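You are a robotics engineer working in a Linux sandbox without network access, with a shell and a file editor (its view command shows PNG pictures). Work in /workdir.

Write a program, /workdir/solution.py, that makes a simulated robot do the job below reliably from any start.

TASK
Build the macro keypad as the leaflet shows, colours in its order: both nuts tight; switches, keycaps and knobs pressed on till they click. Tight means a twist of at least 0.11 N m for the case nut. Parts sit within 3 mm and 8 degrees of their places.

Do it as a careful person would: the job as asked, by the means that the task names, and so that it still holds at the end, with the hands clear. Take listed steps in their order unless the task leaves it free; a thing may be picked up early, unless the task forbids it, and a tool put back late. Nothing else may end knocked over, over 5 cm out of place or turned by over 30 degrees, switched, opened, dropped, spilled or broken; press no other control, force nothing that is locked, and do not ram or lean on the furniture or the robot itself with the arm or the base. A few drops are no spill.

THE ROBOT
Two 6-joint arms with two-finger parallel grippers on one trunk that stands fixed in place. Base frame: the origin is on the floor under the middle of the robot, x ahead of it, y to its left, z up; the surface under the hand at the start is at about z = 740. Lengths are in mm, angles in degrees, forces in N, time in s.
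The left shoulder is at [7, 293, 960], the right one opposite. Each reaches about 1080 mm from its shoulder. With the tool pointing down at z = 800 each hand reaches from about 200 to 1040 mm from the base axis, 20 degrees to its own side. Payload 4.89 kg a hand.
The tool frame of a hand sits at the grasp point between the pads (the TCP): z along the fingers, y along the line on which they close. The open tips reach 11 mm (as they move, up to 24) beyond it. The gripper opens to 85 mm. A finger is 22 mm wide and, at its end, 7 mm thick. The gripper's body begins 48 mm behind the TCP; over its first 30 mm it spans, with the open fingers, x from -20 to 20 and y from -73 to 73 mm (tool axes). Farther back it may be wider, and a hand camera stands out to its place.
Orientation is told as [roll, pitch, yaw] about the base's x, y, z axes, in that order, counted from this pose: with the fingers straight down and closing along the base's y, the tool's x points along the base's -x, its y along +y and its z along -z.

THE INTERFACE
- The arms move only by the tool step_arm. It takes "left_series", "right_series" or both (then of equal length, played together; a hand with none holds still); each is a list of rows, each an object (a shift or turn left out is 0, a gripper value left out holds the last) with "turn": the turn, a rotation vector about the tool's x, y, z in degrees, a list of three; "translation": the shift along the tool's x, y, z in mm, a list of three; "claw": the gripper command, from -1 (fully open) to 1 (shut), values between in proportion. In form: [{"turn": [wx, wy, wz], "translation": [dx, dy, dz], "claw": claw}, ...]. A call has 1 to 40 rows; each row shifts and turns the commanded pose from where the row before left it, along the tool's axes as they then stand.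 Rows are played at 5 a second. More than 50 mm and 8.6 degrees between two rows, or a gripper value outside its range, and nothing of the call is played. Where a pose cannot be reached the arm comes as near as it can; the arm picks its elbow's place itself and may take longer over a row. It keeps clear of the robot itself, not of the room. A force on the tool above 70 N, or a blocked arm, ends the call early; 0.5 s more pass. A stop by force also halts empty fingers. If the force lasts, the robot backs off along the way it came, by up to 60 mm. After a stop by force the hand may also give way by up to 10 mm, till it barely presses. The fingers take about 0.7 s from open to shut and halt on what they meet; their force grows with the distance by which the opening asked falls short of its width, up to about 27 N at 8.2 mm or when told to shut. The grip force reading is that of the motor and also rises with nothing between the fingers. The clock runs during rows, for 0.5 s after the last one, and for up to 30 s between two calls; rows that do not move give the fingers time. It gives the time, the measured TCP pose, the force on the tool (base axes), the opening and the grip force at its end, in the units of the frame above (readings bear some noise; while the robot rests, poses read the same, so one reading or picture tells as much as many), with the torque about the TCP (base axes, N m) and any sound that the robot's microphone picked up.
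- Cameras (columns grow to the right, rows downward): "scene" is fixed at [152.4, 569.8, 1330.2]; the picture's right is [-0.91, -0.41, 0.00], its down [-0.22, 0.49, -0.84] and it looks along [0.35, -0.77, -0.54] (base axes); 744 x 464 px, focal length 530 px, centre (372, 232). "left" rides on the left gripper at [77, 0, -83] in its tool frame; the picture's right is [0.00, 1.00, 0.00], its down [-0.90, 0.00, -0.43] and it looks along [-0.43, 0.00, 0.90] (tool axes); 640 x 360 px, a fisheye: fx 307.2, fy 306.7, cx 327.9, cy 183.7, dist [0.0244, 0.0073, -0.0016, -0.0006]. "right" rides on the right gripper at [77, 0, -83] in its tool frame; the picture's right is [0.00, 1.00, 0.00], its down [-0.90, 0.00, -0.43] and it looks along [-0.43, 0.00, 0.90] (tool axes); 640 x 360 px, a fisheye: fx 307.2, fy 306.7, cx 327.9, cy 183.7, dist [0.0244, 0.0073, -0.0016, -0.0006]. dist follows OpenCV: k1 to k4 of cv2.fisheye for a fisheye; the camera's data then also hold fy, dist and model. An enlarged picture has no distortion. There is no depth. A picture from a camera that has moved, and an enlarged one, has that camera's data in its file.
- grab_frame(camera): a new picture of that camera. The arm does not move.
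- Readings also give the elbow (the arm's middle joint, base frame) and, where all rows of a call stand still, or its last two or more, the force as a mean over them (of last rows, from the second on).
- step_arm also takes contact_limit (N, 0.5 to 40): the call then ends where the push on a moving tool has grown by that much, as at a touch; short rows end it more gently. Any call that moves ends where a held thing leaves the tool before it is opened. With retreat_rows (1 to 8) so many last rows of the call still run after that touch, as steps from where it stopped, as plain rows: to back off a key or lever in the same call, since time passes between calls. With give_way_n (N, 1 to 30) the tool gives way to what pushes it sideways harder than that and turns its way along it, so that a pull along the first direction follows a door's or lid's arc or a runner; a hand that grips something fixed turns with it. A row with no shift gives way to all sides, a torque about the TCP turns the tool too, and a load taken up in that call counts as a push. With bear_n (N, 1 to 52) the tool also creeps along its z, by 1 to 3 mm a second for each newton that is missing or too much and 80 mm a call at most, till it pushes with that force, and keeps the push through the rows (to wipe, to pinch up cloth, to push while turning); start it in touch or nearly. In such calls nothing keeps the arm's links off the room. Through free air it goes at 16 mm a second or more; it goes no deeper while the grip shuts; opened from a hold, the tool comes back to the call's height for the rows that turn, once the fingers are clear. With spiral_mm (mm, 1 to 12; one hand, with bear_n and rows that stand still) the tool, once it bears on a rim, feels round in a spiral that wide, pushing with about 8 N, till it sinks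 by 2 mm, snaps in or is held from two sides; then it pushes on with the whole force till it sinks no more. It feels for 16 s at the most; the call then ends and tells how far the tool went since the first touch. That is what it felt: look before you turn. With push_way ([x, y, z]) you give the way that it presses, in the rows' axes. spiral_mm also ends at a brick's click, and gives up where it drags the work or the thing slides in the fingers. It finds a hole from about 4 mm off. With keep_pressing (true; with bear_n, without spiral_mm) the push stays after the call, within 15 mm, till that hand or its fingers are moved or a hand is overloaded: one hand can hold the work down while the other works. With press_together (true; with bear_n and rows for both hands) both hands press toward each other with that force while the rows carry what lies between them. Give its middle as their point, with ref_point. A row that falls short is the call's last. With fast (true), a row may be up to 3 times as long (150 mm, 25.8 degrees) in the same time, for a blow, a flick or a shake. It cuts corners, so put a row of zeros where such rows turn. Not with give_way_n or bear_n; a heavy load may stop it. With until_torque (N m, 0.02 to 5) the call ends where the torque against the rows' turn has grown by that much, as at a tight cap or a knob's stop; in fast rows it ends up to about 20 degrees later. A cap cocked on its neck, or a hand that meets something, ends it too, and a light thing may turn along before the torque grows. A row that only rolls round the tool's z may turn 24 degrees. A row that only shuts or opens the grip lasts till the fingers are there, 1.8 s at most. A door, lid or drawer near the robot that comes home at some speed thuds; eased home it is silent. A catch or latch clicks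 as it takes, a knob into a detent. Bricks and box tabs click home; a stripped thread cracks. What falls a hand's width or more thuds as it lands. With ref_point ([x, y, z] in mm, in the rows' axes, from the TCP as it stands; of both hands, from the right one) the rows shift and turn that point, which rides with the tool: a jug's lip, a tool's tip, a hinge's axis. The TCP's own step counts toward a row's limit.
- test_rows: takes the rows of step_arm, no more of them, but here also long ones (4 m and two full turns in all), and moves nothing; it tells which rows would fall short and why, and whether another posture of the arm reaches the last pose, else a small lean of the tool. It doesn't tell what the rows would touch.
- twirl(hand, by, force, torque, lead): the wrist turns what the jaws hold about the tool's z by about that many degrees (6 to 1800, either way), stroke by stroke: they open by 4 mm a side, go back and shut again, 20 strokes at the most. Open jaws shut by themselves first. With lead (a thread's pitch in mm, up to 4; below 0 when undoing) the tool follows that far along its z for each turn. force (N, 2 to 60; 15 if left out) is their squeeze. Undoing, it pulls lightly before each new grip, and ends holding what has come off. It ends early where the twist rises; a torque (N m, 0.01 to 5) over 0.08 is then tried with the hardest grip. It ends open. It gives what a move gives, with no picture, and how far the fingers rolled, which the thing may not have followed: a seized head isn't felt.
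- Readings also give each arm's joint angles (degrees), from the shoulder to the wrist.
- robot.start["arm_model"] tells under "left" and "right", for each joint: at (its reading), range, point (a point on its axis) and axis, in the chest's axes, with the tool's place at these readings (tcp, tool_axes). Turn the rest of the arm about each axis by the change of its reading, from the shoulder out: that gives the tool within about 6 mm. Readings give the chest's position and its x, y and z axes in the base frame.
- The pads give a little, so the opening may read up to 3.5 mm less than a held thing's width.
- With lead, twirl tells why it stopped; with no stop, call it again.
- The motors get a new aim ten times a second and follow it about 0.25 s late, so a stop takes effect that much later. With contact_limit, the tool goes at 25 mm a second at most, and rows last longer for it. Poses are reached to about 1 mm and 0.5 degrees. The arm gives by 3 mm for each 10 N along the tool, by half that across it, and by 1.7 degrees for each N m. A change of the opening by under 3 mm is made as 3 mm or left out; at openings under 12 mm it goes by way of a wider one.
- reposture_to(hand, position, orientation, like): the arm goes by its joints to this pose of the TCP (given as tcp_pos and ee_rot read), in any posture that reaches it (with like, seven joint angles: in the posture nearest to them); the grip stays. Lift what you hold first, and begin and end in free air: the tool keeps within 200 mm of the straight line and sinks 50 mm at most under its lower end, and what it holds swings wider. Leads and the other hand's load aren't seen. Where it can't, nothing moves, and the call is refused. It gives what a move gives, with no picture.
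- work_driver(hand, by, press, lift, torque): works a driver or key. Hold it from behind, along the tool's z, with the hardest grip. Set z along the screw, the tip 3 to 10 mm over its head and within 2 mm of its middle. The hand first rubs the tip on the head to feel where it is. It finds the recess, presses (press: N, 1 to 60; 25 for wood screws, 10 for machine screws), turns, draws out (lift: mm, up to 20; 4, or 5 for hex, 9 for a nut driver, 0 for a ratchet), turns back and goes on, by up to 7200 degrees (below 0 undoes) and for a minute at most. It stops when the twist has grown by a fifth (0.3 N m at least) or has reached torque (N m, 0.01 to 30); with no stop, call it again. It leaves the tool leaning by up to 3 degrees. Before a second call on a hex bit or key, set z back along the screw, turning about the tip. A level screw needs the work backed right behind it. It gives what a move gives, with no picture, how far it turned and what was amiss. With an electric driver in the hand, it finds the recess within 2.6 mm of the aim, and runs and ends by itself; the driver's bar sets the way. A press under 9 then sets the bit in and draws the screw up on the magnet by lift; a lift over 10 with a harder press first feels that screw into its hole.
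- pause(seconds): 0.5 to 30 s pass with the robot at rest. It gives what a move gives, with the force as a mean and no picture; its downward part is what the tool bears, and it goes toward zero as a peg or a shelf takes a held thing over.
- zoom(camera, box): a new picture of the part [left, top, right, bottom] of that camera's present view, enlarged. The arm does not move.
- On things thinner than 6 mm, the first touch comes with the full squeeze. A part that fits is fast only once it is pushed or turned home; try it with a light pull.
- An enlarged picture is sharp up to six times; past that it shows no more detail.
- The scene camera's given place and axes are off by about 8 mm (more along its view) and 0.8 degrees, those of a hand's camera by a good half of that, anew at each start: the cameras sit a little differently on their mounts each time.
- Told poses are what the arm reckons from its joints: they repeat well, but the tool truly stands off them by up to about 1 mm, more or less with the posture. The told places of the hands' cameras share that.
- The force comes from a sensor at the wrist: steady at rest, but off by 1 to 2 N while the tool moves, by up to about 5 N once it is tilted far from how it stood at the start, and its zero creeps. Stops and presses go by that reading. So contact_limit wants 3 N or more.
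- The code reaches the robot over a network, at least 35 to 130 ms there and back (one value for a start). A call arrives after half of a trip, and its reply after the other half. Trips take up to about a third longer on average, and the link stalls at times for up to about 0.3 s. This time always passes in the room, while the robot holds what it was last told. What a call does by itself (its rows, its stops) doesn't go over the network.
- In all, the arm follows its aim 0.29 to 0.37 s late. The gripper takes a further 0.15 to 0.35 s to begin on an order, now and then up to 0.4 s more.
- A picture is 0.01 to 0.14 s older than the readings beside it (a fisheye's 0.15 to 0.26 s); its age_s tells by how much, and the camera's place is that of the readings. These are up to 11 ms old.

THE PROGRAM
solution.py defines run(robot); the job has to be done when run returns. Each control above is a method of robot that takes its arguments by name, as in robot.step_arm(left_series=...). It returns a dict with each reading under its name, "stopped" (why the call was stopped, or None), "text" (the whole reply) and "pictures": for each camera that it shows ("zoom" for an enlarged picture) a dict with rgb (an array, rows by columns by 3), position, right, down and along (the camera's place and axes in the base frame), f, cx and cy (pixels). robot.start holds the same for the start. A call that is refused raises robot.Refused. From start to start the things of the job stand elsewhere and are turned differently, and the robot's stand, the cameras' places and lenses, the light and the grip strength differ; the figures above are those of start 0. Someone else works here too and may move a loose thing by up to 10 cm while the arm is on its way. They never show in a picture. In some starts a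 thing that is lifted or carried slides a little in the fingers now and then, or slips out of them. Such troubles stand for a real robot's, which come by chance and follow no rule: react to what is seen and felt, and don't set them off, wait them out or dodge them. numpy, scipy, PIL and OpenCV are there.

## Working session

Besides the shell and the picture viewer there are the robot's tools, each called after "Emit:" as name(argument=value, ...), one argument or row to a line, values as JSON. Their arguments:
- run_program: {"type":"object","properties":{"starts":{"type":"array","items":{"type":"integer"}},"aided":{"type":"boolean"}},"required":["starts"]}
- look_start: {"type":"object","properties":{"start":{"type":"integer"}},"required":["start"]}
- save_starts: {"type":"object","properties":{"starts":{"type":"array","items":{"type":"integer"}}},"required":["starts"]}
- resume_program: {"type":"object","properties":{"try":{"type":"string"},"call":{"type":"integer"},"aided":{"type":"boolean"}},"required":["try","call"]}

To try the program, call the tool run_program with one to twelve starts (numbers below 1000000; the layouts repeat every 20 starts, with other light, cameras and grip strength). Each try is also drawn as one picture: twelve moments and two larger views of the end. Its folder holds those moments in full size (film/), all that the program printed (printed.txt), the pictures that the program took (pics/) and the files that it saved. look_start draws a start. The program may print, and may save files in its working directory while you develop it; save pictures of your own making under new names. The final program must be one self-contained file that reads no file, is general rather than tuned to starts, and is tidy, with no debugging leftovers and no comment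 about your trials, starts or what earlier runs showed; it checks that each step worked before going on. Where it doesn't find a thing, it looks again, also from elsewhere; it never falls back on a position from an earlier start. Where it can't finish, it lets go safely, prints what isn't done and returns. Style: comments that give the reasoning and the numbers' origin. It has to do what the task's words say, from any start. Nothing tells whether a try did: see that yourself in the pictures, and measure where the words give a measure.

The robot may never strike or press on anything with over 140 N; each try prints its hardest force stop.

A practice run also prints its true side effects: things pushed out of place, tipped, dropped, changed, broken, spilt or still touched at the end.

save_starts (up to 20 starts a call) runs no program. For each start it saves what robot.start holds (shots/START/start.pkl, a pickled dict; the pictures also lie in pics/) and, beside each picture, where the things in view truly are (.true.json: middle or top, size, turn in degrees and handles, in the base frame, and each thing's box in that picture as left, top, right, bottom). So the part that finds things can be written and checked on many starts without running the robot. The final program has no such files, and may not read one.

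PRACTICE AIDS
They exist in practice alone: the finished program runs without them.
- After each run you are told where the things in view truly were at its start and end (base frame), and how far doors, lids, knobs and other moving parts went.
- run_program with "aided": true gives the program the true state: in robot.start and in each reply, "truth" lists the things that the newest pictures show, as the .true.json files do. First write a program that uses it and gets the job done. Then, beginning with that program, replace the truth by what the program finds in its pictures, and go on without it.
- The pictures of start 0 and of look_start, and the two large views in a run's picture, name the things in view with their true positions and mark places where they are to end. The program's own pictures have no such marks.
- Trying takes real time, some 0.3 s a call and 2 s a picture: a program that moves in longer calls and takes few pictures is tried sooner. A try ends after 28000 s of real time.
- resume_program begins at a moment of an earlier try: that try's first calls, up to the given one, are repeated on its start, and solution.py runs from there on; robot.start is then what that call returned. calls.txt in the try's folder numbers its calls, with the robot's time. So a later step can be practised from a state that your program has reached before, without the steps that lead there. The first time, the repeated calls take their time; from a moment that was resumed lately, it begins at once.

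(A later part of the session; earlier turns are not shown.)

Emit:
run_program(
  starts=[0,1,2,3,4,5,6,7,8,9],
)

```text
start 0: the program crashed; ended at 4 s after 5 calls; force stops 0; side effects: none; picture: runs/005_start0/film.png
truly, at the start (base frame, mm): brass weight middle [665.0, 50.0, 753.0], turned -179.0 degrees; battery pack middle [626.0, 184.0, 753.0], turned 60.0 degrees; circuit board middle [643.0, -76.0, 769.0], turned 83.0 degrees; switch plate middle [715.0, -122.0, 752.0], turned -83.0 degrees; case nut middle [668.0, -278.0, 756.0], turned 48.0 degrees; case nut middle [663.0, -326.0, 756.0], turned 76.0 degrees; keypad switch middle [360.0, -16.0, 749.0], turned 30.0 degrees; keypad switch middle [536.0, 211.0, 757.0], turned -81.0 degrees; keypad switch middle [362.0, 59.0, 749.0], turned 17.0 degrees; keypad switch middle [453.0, 93.0, 749.0], turned -82.0 degrees; keypad switch middle [483.0, 226.0, 757.0], turned 97.0 degrees; keypad switch middle [498.0, 47.0, 757.0], turned -9.0 degrees; red blank keycap middle [580.0, -354.0, 754.0], turned 129.0 degrees; orange blank keycap middle [512.0, -398.0, 754.0], turned -159.0 degrees; yellow blank keycap middle [456.0, -268.0, 750.0], turned -127.0 degrees; green blank keycap middle [471.0, -212.0, 754.0], turned -137.0 degrees
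truly, at the end (base frame, mm): brass weight middle [665.0, 50.0, 753.0], turned -179.0 degrees; battery pack middle [626.0, 184.0, 753.0], turned 60.0 degrees; circuit board middle [643.0, -76.0, 769.0], turned 83.0 degrees; switch plate middle [715.0, -122.0, 752.0], turned -83.0 degrees; case nut middle [668.0, -278.0, 756.0], turned 48.0 degrees; case nut middle [663.0, -326.0, 756.0], turned 76.0 degrees; keypad switch middle [360.0, -16.0, 749.0], turned 30.0 degrees; keypad switch middle [536.0, 211.0, 757.0], turned -81.0 degrees; keypad switch middle [362.0, 59.0, 749.0], turned 17.0 degrees; keypad switch middle [453.0, 93.0, 749.0], turned -82.0 degrees; keypad switch middle [483.0, 226.0, 757.0], turned 97.0 degrees; keypad switch middle [498.0, 47.0, 757.0], turned -9.0 degrees; red blank keycap middle [580.0, -354.0, 754.0], turned 129.0 degrees; orange blank keycap middle [512.0, -398.0, 754.0], turned -159.0 degrees; yellow blank keycap middle [456.0, -268.0, 750.0], turned -127.0 degrees; green blank keycap middle [471.0, -212.0, 754.0], turned -137.0 degrees
252.0 [ 558. -101.  765.]
Traceback (most recent call last):
  File "solution.py", line 58, in run
    a.zoom_at([C[0]+dx,a.p[1]+dy,748],300)
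    ~~~~~~~~~^^^^^^^^^^^^^^^^^^^^^^^^^^^^^
  File "solution.py", line 34, in zoom_at
    return s.r.zoom(camera=s.side,box=[float(b) for b in box])
           ~~~~~~~~^^^^^^^^^^^^^^^^^^^^^^^^^^^^^^^^^^^^^^^^^^^
Refused: the box must be [left, top, right, bottom]

start 1: the program crashed; ended at 4 s after 5 calls; force stops 0; side effects: none; picture: runs/005_start1/film.png
truly, at the start (base frame, mm): brass weight middle [646.0, 117.0, 753.0], turned -56.0 degrees; battery pack middle [697.0, 309.0, 753.0], turned -45.0 degrees; circuit board middle [676.0, 210.0, 769.0], turned 96.0 degrees; switch plate middle [729.0, 3.0, 752.0], turned -90.0 degrees; case nut middle [647.0, -15.0, 756.0], turned 172.0 degrees; case nut middle [744.0, -232.0, 756.0], turned 95.0 degrees; keypad switch middle [582.0, 231.0, 757.0], turned -11.0 degrees; keypad switch middle [577.0, 276.0, 757.0], turned -101.0 degrees; keypad switch middle [481.0, 235.0, 757.0], turned -109.0 degrees; keypad switch middle [547.0, 189.0, 757.0], turned 118.0 degrees; keypad switch middle [421.0, 228.0, 749.0], turned -112.0 degrees; keypad switch middle [493.0, 288.0, 757.0], turned 14.0 degrees; red blank keycap middle [531.0, -191.0, 754.0], turned 148.0 degrees; orange blank keycap middle [509.0, -241.0, 754.0], turned 89.0 degrees; yellow blank keycap middle [557.0, -149.0, 754.0], turned -72.0 degrees; green blank keycap middle [462.0, -133.0, 751.0], turned -58.0 degrees
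truly, at the end (base frame, mm): brass weight middle [646.0, 117.0, 753.0], turned -56.0 degrees; battery pack middle [697.0, 309.0, 753.0], turned -45.0 degrees; circuit board middle [676.0, 210.0, 769.0], turned 96.0 degrees; switch plate middle [729.0, 3.0, 752.0], turned -90.0 degrees; case nut middle [647.0, -15.0, 756.0], turned 172.0 degrees; case nut middle [744.0, -232.0, 756.0], turned 95.0 degrees; keypad switch middle [582.0, 231.0, 757.0], turned -11.0 degrees; keypad switch middle [577.0, 276.0, 757.0], turned -101.0 degrees; keypad switch middle [481.0, 235.0, 757.0], turned -109.0 degrees; keypad switch middle [547.0, 189.0, 757.0], turned 118.0 degrees; keypad switch middle [421.0, 228.0, 749.0], turned -112.0 degrees; keypad switch middle [493.0, 288.0, 757.0], turned 14.0 degrees; red blank keycap middle [531.0, -191.0, 754.0], turned 148.0 degrees; orange blank keycap middle [509.0, -241.0, 754.0], turned 89.0 degrees; yellow blank keycap middle [557.0, -149.0, 754.0], turned -72.0 degrees; green blank keycap middle [462.0, -133.0, 751.0], turned -58.0 degrees
262.0 [560. -10. 765.]
Traceback (most recent call last):
  File "solution.py", line 58, in run
    a.zoom_at([C[0]+dx,a.p[1]+dy,748],300)
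    ~~~~~~~~~^^^^^^^^^^^^^^^^^^^^^^^^^^^^^
  File "solution.py", line 34, in zoom_at
    return s.r.zoom(camera=s.side,box=[float(b) for b in box])
           ~~~~~~~~^^^^^^^^^^^^^^^^^^^^^^^^^^^^^^^^^^^^^^^^^^^
Refused: the box must be [left, top, right, bottom]

start 2: the program crashed; ended at 4 s after 5 calls; force stops 0; side effects: none; picture: runs/005_start2/film.png
truly, at the start (base frame, mm): brass weight middle [655.0, 101.0, 753.0], turned 74.0 degrees; battery pack middle [678.0, 197.0, 753.0], turned 86.0 degrees; circuit board middle [631.0, -110.0, 769.0], turned -88.0 degrees; switch plate middle [729.0, -97.0, 752.0], turned -90.0 degrees; case nut middle [634.0, -270.0, 756.0], turned 33.0 degrees; case nut middle [826.0, -380.0, 748.0], turned 176.0 degrees; keypad switch middle [383.0, -9.0, 749.0], turned 138.0 degrees; keypad switch middle [552.0, 222.0, 757.0], turned -93.0 degrees; keypad switch middle [475.0, 118.0, 757.0], turned 109.0 degrees; keypad switch middle [510.0, 89.0, 757.0], turned 100.0 degrees; keypad switch middle [428.0, 68.0, 749.0], turned -120.0 degrees; keypad switch middle [379.0, 155.0, 749.0], turned 135.0 degrees; red blank keycap middle [477.0, -179.0, 754.0], turned 79.0 degrees; orange blank keycap middle [482.0, -265.0, 754.0], turned -55.0 degrees; yellow blank keycap middle [495.0, -223.0, 754.0], turned -58.0 degrees; green blank keycap middle [461.0, -383.0, 750.0], turned 91.0 degrees
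truly, at the end (base frame, mm): brass weight middle [655.0, 101.0, 753.0], turned 74.0 degrees; battery pack middle [678.0, 197.0, 753.0], turned 86.0 degrees; circuit board middle [631.0, -110.0, 769.0], turned -88.0 degrees; switch plate middle [729.0, -97.0, 752.0], turned -90.0 degrees; case nut middle [634.0, -270.0, 756.0], turned 33.0 degrees; case nut middle [826.0, -380.0, 748.0], turned 176.0 degrees; keypad switch middle [383.0, -9.0, 749.0], turned 138.0 degrees; keypad switch middle [552.0, 222.0, 757.0], turned -93.0 degrees; keypad switch middle [475.0, 118.0, 757.0], turned 109.0 degrees; keypad switch middle [510.0, 89.0, 757.0], turned 100.0 degrees; keypad switch middle [428.0, 68.0, 749.0], turned -120.0 degrees; keypad switch middle [379.0, 155.0, 749.0], turned 135.0 degrees; red blank keycap middle [477.0, -179.0, 754.0], turned 79.0 degrees; orange blank keycap middle [482.0, -265.0, 754.0], turned -55.0 degrees; yellow blank keycap middle [495.0, -223.0, 754.0], turned -58.0 degrees; green blank keycap middle [461.0, -383.0, 750.0], turned 91.0 degrees
256.0 [553. -93. 765.]
Traceback (most recent call last):
  File "solution.py", line 58, in run
    a.zoom_at([C[0]+dx,a.p[1]+dy,748],300)
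    ~~~~~~~~~^^^^^^^^^^^^^^^^^^^^^^^^^^^^^
  File "solution.py", line 34, in zoom_at
    return s.r.zoom(camera=s.side,box=[float(b) for b in box])
           ~~~~~~~~^^^^^^^^^^^^^^^^^^^^^^^^^^^^^^^^^^^^^^^^^^^
Refused: the box must be [left, top, right, bottom]

start 3: the program crashed; ended at 4 s after 5 calls; force stops 0; side effects: none; picture: runs/005_start3/film.png
truly, at the start (base frame, mm): brass weight middle [785.0, -10.0, 753.0], turned 176.0 degrees; battery pack middle [870.0, 227.0, 753.0], turned -111.0 degrees; circuit board middle [801.0, -47.0, 769.0], turned -90.0 degrees; switch plate middle [879.0, -47.0, 752.0], turned -90.0 degrees; case nut middle [874.0, -201.0, 756.0], turned -33.0 degrees; case nut middle [880.0, -363.0, 756.0], turned -99.0 degrees; keypad switch middle [711.0, 267.0, 757.0], turned 130.0 degrees; keypad switch middle [681.0, 117.0, 757.0], turned -10.0 degrees; keypad switch middle [715.0, 117.0, 757.0], turned 141.0 degrees; keypad switch middle [625.0, 244.0, 757.0], turned -26.0 degrees; keypad switch middle [585.0, 124.0, 749.0], turned 51.0 degrees; keypad switch middle [625.0, 175.0, 757.0], turned 151.0 degrees; red blank keycap middle [619.0, -109.0, 754.0], turned -23.0 degrees; orange blank keycap middle [466.0, -267.0, 746.0], turned -131.0 degrees; yellow blank keycap middle [651.0, -175.0, 754.0], turned 130.0 degrees; green blank keycap middle [625.0, -343.0, 754.0], turned -127.0 degrees
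truly, at the end (base frame, mm): brass weight middle [785.0, -10.0, 753.0], turned 176.0 degrees; battery pack middle [870.0, 227.0, 753.0], turned -111.0 degrees; circuit board middle [801.0, -47.0, 769.0], turned -90.0 degrees; switch plate middle [879.0, -47.0, 752.0], turned -90.0 degrees; case nut middle [874.0, -201.0, 756.0], turned -33.0 degrees; case nut middle [880.0, -363.0, 756.0], turned -99.0 degrees; keypad switch middle [711.0, 267.0, 757.0], turned 130.0 degrees; keypad switch middle [681.0, 117.0, 757.0], turned -10.0 degrees; keypad switch middle [715.0, 117.0, 757.0], turned 141.0 degrees; keypad switch middle [625.0, 244.0, 757.0], turned -26.0 degrees; keypad switch middle [585.0, 124.0, 749.0], turned 51.0 degrees; keypad switch middle [625.0, 175.0, 757.0], turned 151.0 degrees; red blank keycap middle [619.0, -109.0, 754.0], turned -23.0 degrees; orange blank keycap middle [466.0, -267.0, 746.0], turned -131.0 degrees; yellow blank keycap middle [651.0, -175.0, 754.0], turned 130.0 degrees; green blank keycap middle [625.0, -343.0, 754.0], turned -127.0 degrees
253.0 [708. -40. 765.]
Traceback (most recent call last):
  File "solution.py", line 58, in run
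    a.zoom_at([C[0]+dx,a.p[1]+dy,748],300)
    ~~~~~~~~~^^^^^^^^^^^^^^^^^^^^^^^^^^^^^
  File "solution.py", line 34, in zoom_at
    return s.r.zoom(camera=s.side,box=[float(b) for b in box])
           ~~~~~~~~^^^^^^^^^^^^^^^^^^^^^^^^^^^^^^^^^^^^^^^^^^^
Refused: the box must be [left, top, right, bottom]

start 4: the program crashed; ended at 4 s after 5 calls; force stops 0; side effects: none; picture: runs/005_start4/film.png
truly, at the start (base frame, mm): brass weight middle [655.0, 229.0, 753.0], turned 68.0 degrees; battery pack middle [782.0, 349.0, 753.0], turned 61.0 degrees; circuit board middle [753.0, 71.0, 766.0], turned -82.0 degrees; switch plate middle [779.0, 53.0, 752.0], turned -90.0 degrees; case nut middle [691.0, -8.0, 756.0], turned 24.0 degrees; case nut middle [770.0, -303.0, 749.0], turned -4.0 degrees; keypad switch middle [616.0, 285.0, 757.0], turned -122.0 degrees; keypad switch middle [496.0, 199.0, 748.0], turned -4.0 degrees; keypad switch middle [384.0, 154.0, 749.0], turned -134.0 degrees; keypad switch middle [470.0, 217.0, 749.0], turned -142.0 degrees; keypad switch middle [524.0, 221.0, 757.0], turned 18.0 degrees; keypad switch middle [581.0, 331.0, 757.0], turned 165.0 degrees; red blank keycap middle [441.0, -221.0, 746.0], turned -23.0 degrees; orange blank keycap middle [614.0, -101.0, 754.0], turned 176.0 degrees; yellow blank keycap middle [602.0, -203.0, 754.0], turned 148.0 degrees; green blank keycap middle [510.0, -148.0, 750.0], turned 11.0 degrees
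truly, at the end (base frame, mm): brass weight middle [655.0, 229.0, 753.0], turned 68.0 degrees; battery pack middle [782.0, 349.0, 753.0], turned 61.0 degrees; circuit board middle [753.0, 71.0, 766.0], turned -82.0 degrees; switch plate middle [779.0, 53.0, 752.0], turned -90.0 degrees; case nut middle [691.0, -8.0, 756.0], turned 24.0 degrees; case nut middle [770.0, -303.0, 749.0], turned -4.0 degrees; keypad switch middle [616.0, 285.0, 757.0], turned -122.0 degrees; keypad switch middle [496.0, 199.0, 748.0], turned -4.0 degrees; keypad switch middle [384.0, 154.0, 749.0], turned -134.0 degrees; keypad switch middle [470.0, 217.0, 749.0], turned -142.0 degrees; keypad switch middle [524.0, 221.0, 757.0], turned 18.0 degrees; keypad switch middle [581.0, 331.0, 757.0], turned 165.0 degrees; red blank keycap middle [441.0, -221.0, 746.0], turned -23.0 degrees; orange blank keycap middle [614.0, -101.0, 754.0], turned 176.0 degrees; yellow blank keycap middle [602.0, -203.0, 754.0], turned 148.0 degrees; green blank keycap middle [510.0, -148.0, 750.0], turned 11.0 degrees
260.0 [612.  56. 765.]
Traceback (most recent call last):
  File "solution.py", line 58, in run
    a.zoom_at([C[0]+dx,a.p[1]+dy,748],300)
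    ~~~~~~~~~^^^^^^^^^^^^^^^^^^^^^^^^^^^^^
  File "solution.py", line 34, in zoom_at
    return s.r.zoom(camera=s.side,box=[float(b) for b in box])
           ~~~~~~~~^^^^^^^^^^^^^^^^^^^^^^^^^^^^^^^^^^^^^^^^^^^
Refused: the box must be [left, top, right, bottom]

start 5: the program crashed; ended at 4 s after 5 calls; force stops 0; side effects: none; picture: runs/005_start5/film.png
truly, at the start (base frame, mm): brass weight middle [764.0, 277.0, 753.0], turned -154.0 degrees; battery pack middle [760.0, 393.0, 750.0], turned 91.0 degrees; circuit board middle [735.0, 164.0, 768.0], turned -83.0 degrees; switch plate middle [780.0, 81.0, 752.0], turned -86.0 degrees; case nut middle [675.0, -131.0, 756.0], turned 152.0 degrees; case nut middle [724.0, -256.0, 756.0], turned 85.0 degrees; keypad switch middle [536.0, 379.0, 757.0], turned -7.0 degrees; keypad switch middle [621.0, 231.0, 757.0], turned 174.0 degrees; keypad switch middle [611.0, 332.0, 757.0], turned -120.0 degrees; keypad switch middle [491.0, 325.0, 749.0], turned 50.0 degrees; keypad switch middle [425.0, 171.0, 749.0], turned 29.0 degrees; keypad switch middle [499.0, 148.0, 748.0], turned -152.0 degrees; red blank keycap middle [596.0, -229.0, 754.0], turned 169.0 degrees; orange blank keycap middle [536.0, -211.0, 754.0], turned 4.0 degrees; yellow blank keycap middle [626.0, -147.0, 754.0], turned -103.0 degrees; green blank keycap middle [507.0, -261.0, 746.0], turned -85.0 degrees
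truly, at the end (base frame, mm): brass weight middle [764.0, 277.0, 753.0], turned -154.0 degrees; battery pack middle [760.0, 393.0, 750.0], turned 91.0 degrees; circuit board middle [735.0, 164.0, 768.0], turned -83.0 degrees; switch plate middle [780.0, 81.0, 752.0], turned -86.0 degrees; case nut middle [675.0, -131.0, 756.0], turned 152.0 degrees; case nut middle [724.0, -256.0, 756.0], turned 85.0 degrees; keypad switch middle [536.0, 379.0, 757.0], turned -7.0 degrees; keypad switch middle [621.0, 231.0, 757.0], turned 174.0 degrees; keypad switch middle [611.0, 332.0, 757.0], turned -120.0 degrees; keypad switch middle [491.0, 325.0, 749.0], turned 50.0 degrees; keypad switch middle [425.0, 171.0, 749.0], turned 29.0 degrees; keypad switch middle [499.0, 148.0, 748.0], turned -152.0 degrees; red blank keycap middle [596.0, -229.0, 754.0], turned 169.0 degrees; orange blank keycap middle [536.0, -211.0, 754.0], turned 4.0 degrees; yellow blank keycap middle [626.0, -147.0, 754.0], turned -103.0 degrees; green blank keycap middle [507.0, -261.0, 746.0], turned -85.0 degrees
259.0 [613.  50. 765.]
Traceback (most recent call last):
  File "solution.py", line 58, in run
    a.zoom_at([C[0]+dx,a.p[1]+dy,748],300)
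    ~~~~~~~~~^^^^^^^^^^^^^^^^^^^^^^^^^^^^^
  File "solution.py", line 34, in zoom_at
    return s.r.zoom(camera=s.side,box=[float(b) for b in box])
           ~~~~~~~~^^^^^^^^^^^^^^^^^^^^^^^^^^^^^^^^^^^^^^^^^^^
Refused: the box must be [left, top, right, bottom]

start 6: the program crashed; ended at 3 s after 5 calls; force stops 0; side effects: none; picture: runs/005_start6/film.png
truly, at the start (base frame, mm): brass weight middle [648.0, -28.0, 753.0], turned 155.0 degrees; battery pack middle [678.0, 187.0, 753.0], turned -175.0 degrees; circuit board middle [666.0, 114.0, 769.0], turned -107.0 degrees; switch plate middle [729.0, -47.0, 752.0], turned -90.0 degrees; case nut middle [715.0, -269.0, 756.0], turned 116.0 degrees; case nut middle [769.0, -302.0, 748.0], turned -18.0 degrees; keypad switch middle [557.0, 110.0, 757.0], turned -149.0 degrees; keypad switch middle [448.0, 255.0, 749.0], turned 154.0 degrees; keypad switch middle [547.0, 262.0, 757.0], turned 128.0 degrees; keypad switch middle [386.0, 36.0, 749.0], turned -68.0 degrees; keypad switch middle [490.0, 205.0, 757.0], turned -93.0 degrees; keypad switch middle [578.0, 243.0, 757.0], turned -92.0 degrees; red blank keycap middle [334.0, -170.0, 746.0], turned -5.0 degrees; orange blank keycap middle [397.0, -296.0, 746.0], turned 79.0 degrees; yellow blank keycap middle [570.0, -297.0, 754.0], turned -105.0 degrees; green blank keycap middle [457.0, -242.0, 750.0], turned -50.0 degrees
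truly, at the end (base frame, mm): brass weight middle [648.0, -28.0, 753.0], turned 155.0 degrees; battery pack middle [678.0, 187.0, 753.0], turned -175.0 degrees; circuit board middle [666.0, 114.0, 769.0], turned -107.0 degrees; switch plate middle [729.0, -47.0, 752.0], turned -90.0 degrees; case nut middle [715.0, -269.0, 756.0], turned 116.0 degrees; case nut middle [769.0, -302.0, 748.0], turned -18.0 degrees; keypad switch middle [557.0, 110.0, 757.0], turned -149.0 degrees; keypad switch middle [448.0, 255.0, 749.0], turned 154.0 degrees; keypad switch middle [547.0, 262.0, 757.0], turned 128.0 degrees; keypad switch middle [386.0, 36.0, 749.0], turned -68.0 degrees; keypad switch middle [490.0, 205.0, 757.0], turned -93.0 degrees; keypad switch middle [578.0, 243.0, 757.0], turned -92.0 degrees; red blank keycap middle [334.0, -170.0, 746.0], turned -5.0 degrees; orange blank keycap middle [397.0, -296.0, 746.0], turned 79.0 degrees; yellow blank keycap middle [570.0, -297.0, 754.0], turned -105.0 degrees; green blank keycap middle [457.0, -242.0, 750.0], turned -50.0 degrees
252.0 [555. -46. 765.]
Traceback (most recent call last):
  File "solution.py", line 58, in run
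    a.zoom_at([C[0]+dx,a.p[1]+dy,748],300)
    ~~~~~~~~~^^^^^^^^^^^^^^^^^^^^^^^^^^^^^
  File "solution.py", line 34, in zoom_at
    return s.r.zoom(camera=s.side,box=[float(b) for b in box])
           ~~~~~~~~^^^^^^^^^^^^^^^^^^^^^^^^^^^^^^^^^^^^^^^^^^^
Refused: the box must be [left, top, right, bottom]

start 7: the program crashed; ended at 4 s after 5 calls; force stops 0; side effects: none; picture: runs/005_start7/film.png
truly, at the start (base frame, mm): brass weight middle [769.0, 61.0, 753.0], turned 109.0 degrees; battery pack middle [692.0, 350.0, 753.0], turned -25.0 degrees; circuit board middle [798.0, 85.0, 768.0], turned -92.0 degrees; switch plate middle [829.0, 53.0, 752.0], turned -90.0 degrees; case nut middle [723.0, -170.0, 756.0], turned 178.0 degrees; case nut middle [926.0, -207.0, 748.0], turned 152.0 degrees; keypad switch middle [529.0, 178.0, 749.0], turned 143.0 degrees; keypad switch middle [604.0, 373.0, 757.0], turned 106.0 degrees; keypad switch middle [666.0, 207.0, 757.0], turned -48.0 degrees; keypad switch middle [551.0, 219.0, 748.0], turned -92.0 degrees; keypad switch middle [578.0, 175.0, 757.0], turned -46.0 degrees; keypad switch middle [446.0, 278.0, 749.0], turned -32.0 degrees; red blank keycap middle [663.0, -221.0, 754.0], turned 20.0 degrees; orange blank keycap middle [578.0, -36.0, 754.0], turned -112.0 degrees; yellow blank keycap middle [671.0, -257.0, 754.0], turned -17.0 degrees; green blank keycap middle [592.0, -132.0, 754.0], turned -40.0 degrees
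truly, at the end (base frame, mm): brass weight middle [769.0, 61.0, 753.0], turned 109.0 degrees; battery pack middle [692.0, 350.0, 753.0], turned -25.0 degrees; circuit board middle [798.0, 85.0, 768.0], turned -92.0 degrees; switch plate middle [829.0, 53.0, 752.0], turned -90.0 degrees; case nut middle [723.0, -170.0, 756.0], turned 178.0 degrees; case nut middle [926.0, -207.0, 748.0], turned 152.0 degrees; keypad switch middle [529.0, 178.0, 749.0], turned 143.0 degrees; keypad switch middle [604.0, 373.0, 757.0], turned 106.0 degrees; keypad switch middle [666.0, 207.0, 757.0], turned -48.0 degrees; keypad switch middle [551.0, 219.0, 748.0], turned -92.0 degrees; keypad switch middle [578.0, 175.0, 757.0], turned -46.0 degrees; keypad switch middle [446.0, 278.0, 749.0], turned -32.0 degrees; red blank keycap middle [663.0, -221.0, 754.0], turned 20.0 degrees; orange blank keycap middle [578.0, -36.0, 754.0], turned -112.0 degrees; yellow blank keycap middle [671.0, -257.0, 754.0], turned -17.0 degrees; green blank keycap middle [592.0, -132.0, 754.0], turned -40.0 degrees
253.0 [659.  56. 765.]
Traceback (most recent call last):
  File "solution.py", line 58, in run
    a.zoom_at([C[0]+dx,a.p[1]+dy,748],300)
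    ~~~~~~~~~^^^^^^^^^^^^^^^^^^^^^^^^^^^^^
  File "solution.py", line 34, in zoom_at
    return s.r.zoom(camera=s.side,box=[float(b) for b in box])
           ~~~~~~~~^^^^^^^^^^^^^^^^^^^^^^^^^^^^^^^^^^^^^^^^^^^
Refused: the box must be [left, top, right, bottom]

start 8: the program crashed; ended at 3 s after 5 calls; force stops 0; side effects: none; picture: runs/005_start8/film.png
truly, at the start (base frame, mm): brass weight middle [710.0, -30.0, 753.0], turned -14.0 degrees; battery pack middle [793.0, 257.0, 753.0], turned 46.0 degrees; circuit board middle [790.0, 40.0, 767.0], turned 91.0 degrees; switch plate middle [779.0, 3.0, 752.0], turned -90.0 degrees; case nut middle [724.0, -168.0, 756.0], turned -146.0 degrees; case nut middle [734.0, -263.0, 756.0], turned 154.0 degrees; keypad switch middle [484.0, 156.0, 748.0], turned -68.0 degrees; keypad switch middle [408.0, 210.0, 749.0], turned -89.0 degrees; keypad switch middle [574.0, 216.0, 757.0], turned -71.0 degrees; keypad switch middle [552.0, 138.0, 757.0], turned -40.0 degrees; keypad switch middle [547.0, 95.0, 757.0], turned -153.0 degrees; keypad switch middle [464.0, 187.0, 749.0], turned 146.0 degrees; red blank keycap middle [384.0, -137.0, 746.0], turned 167.0 degrees; orange blank keycap middle [623.0, -301.0, 754.0], turned -83.0 degrees; yellow blank keycap middle [453.0, -327.0, 746.0], turned 89.0 degrees; green blank keycap middle [529.0, -221.0, 754.0], turned -149.0 degrees
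truly, at the end (base frame, mm): brass weight middle [710.0, -30.0, 753.0], turned -14.0 degrees; battery pack middle [793.0, 257.0, 753.0], turned 46.0 degrees; circuit board middle [790.0, 40.0, 767.0], turned 91.0 degrees; switch plate middle [779.0, 3.0, 752.0], turned -90.0 degrees; case nut middle [724.0, -168.0, 756.0], turned -146.0 degrees; case nut middle [734.0, -263.0, 756.0], turned 154.0 degrees; keypad switch middle [484.0, 156.0, 748.0], turned -68.0 degrees; keypad switch middle [408.0, 210.0, 749.0], turned -89.0 degrees; keypad switch middle [574.0, 216.0, 757.0], turned -71.0 degrees; keypad switch middle [552.0, 138.0, 757.0], turned -40.0 degrees; keypad switch middle [547.0, 95.0, 757.0], turned -153.0 degrees; keypad switch middle [464.0, 187.0, 749.0], turned 146.0 degrees; red blank keycap middle [384.0, -137.0, 746.0], turned 167.0 degrees; orange blank keycap middle [623.0, -301.0, 754.0], turned -83.0 degrees; yellow blank keycap middle [453.0, -327.0, 746.0], turned 89.0 degrees; green blank keycap middle [529.0, -221.0, 754.0], turned -149.0 degrees
252.0 [606.  10. 765.]
Traceback (most recent call last):
  File "solution.py", line 58, in run
    a.zoom_at([C[0]+dx,a.p[1]+dy,748],300)
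    ~~~~~~~~~^^^^^^^^^^^^^^^^^^^^^^^^^^^^^
  File "solution.py", line 34, in zoom_at
    return s.r.zoom(camera=s.side,box=[float(b) for b in box])
           ~~~~~~~~^^^^^^^^^^^^^^^^^^^^^^^^^^^^^^^^^^^^^^^^^^^
Refused: the box must be [left, top, right, bottom]

start 9: the program crashed; ended at 4 s after 5 calls; force stops 0; side effects: none; picture: runs/005_start9/film.png
truly, at the start (base frame, mm): brass weight middle [735.0, -119.0, 753.0], turned 113.0 degrees; battery pack middle [846.0, 101.0, 753.0], turned 71.0 degrees; circuit board middle [793.0, 15.0, 769.0], turned 77.0 degrees; switch plate middle [829.0, -147.0, 752.0], turned -90.0 degrees; case nut middle [753.0, -318.0, 756.0], turned 4.0 degrees; case nut middle [821.0, -447.0, 756.0], turned -46.0 degrees; keypad switch middle [480.0, -32.0, 749.0], turned -9.0 degrees; keypad switch middle [615.0, 180.0, 757.0], turned 2.0 degrees; keypad switch middle [576.0, 174.0, 757.0], turned -128.0 degrees; keypad switch middle [554.0, 62.0, 749.0], turned 175.0 degrees; keypad switch middle [685.0, 176.0, 757.0], turned -41.0 degrees; keypad switch middle [577.0, -58.0, 757.0], turned -73.0 degrees; red blank keycap middle [648.0, -392.0, 754.0], turned -22.0 degrees; orange blank keycap middle [559.0, -206.0, 750.0], turned 92.0 degrees; yellow blank keycap middle [572.0, -445.0, 754.0], turned 143.0 degrees; green blank keycap middle [540.0, -357.0, 746.0], turned 176.0 degrees
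truly, at the end (base frame, mm): brass weight middle [735.0, -119.0, 753.0], turned 113.0 degrees; battery pack middle [846.0, 101.0, 753.0], turned 71.0 degrees; circuit board middle [793.0, 15.0, 769.0], turned 77.0 degrees; switch plate middle [829.0, -147.0, 752.0], turned -90.0 degrees; case nut middle [753.0, -318.0, 756.0], turned 4.0 degrees; case nut middle [821.0, -447.0, 756.0], turned -46.0 degrees; keypad switch middle [480.0, -32.0, 749.0], turned -9.0 degrees; keypad switch middle [615.0, 180.0, 757.0], turned 2.0 degrees; keypad switch middle [576.0, 174.0, 757.0], turned -128.0 degrees; keypad switch middle [554.0, 62.0, 749.0], turned 175.0 degrees; keypad switch middle [685.0, 176.0, 757.0], turned -41.0 degrees; keypad switch middle [577.0, -58.0, 757.0], turned -73.0 degrees; red blank keycap middle [648.0, -392.0, 754.0], turned -22.0 degrees; orange blank keycap middle [559.0, -206.0, 750.0], turned 92.0 degrees; yellow blank keycap middle [572.0, -445.0, 754.0], turned 143.0 degrees; green blank keycap middle [540.0, -357.0, 746.0], turned 176.0 degrees
261.0 [ 658. -144.  765.]
Traceback (most recent call last):
  File "solution.py", line 58, in run
    a.zoom_at([C[0]+dx,a.p[1]+dy,748],300)
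    ~~~~~~~~~^^^^^^^^^^^^^^^^^^^^^^^^^^^^^
  File "solution.py", line 34, in zoom_at
    return s.r.zoom(camera=s.side,box=[float(b) for b in box])
           ~~~~~~~~^^^^^^^^^^^^^^^^^^^^^^^^^^^^^^^^^^^^^^^^^^^
Refused: the box must be [left, top, right, bottom]
```

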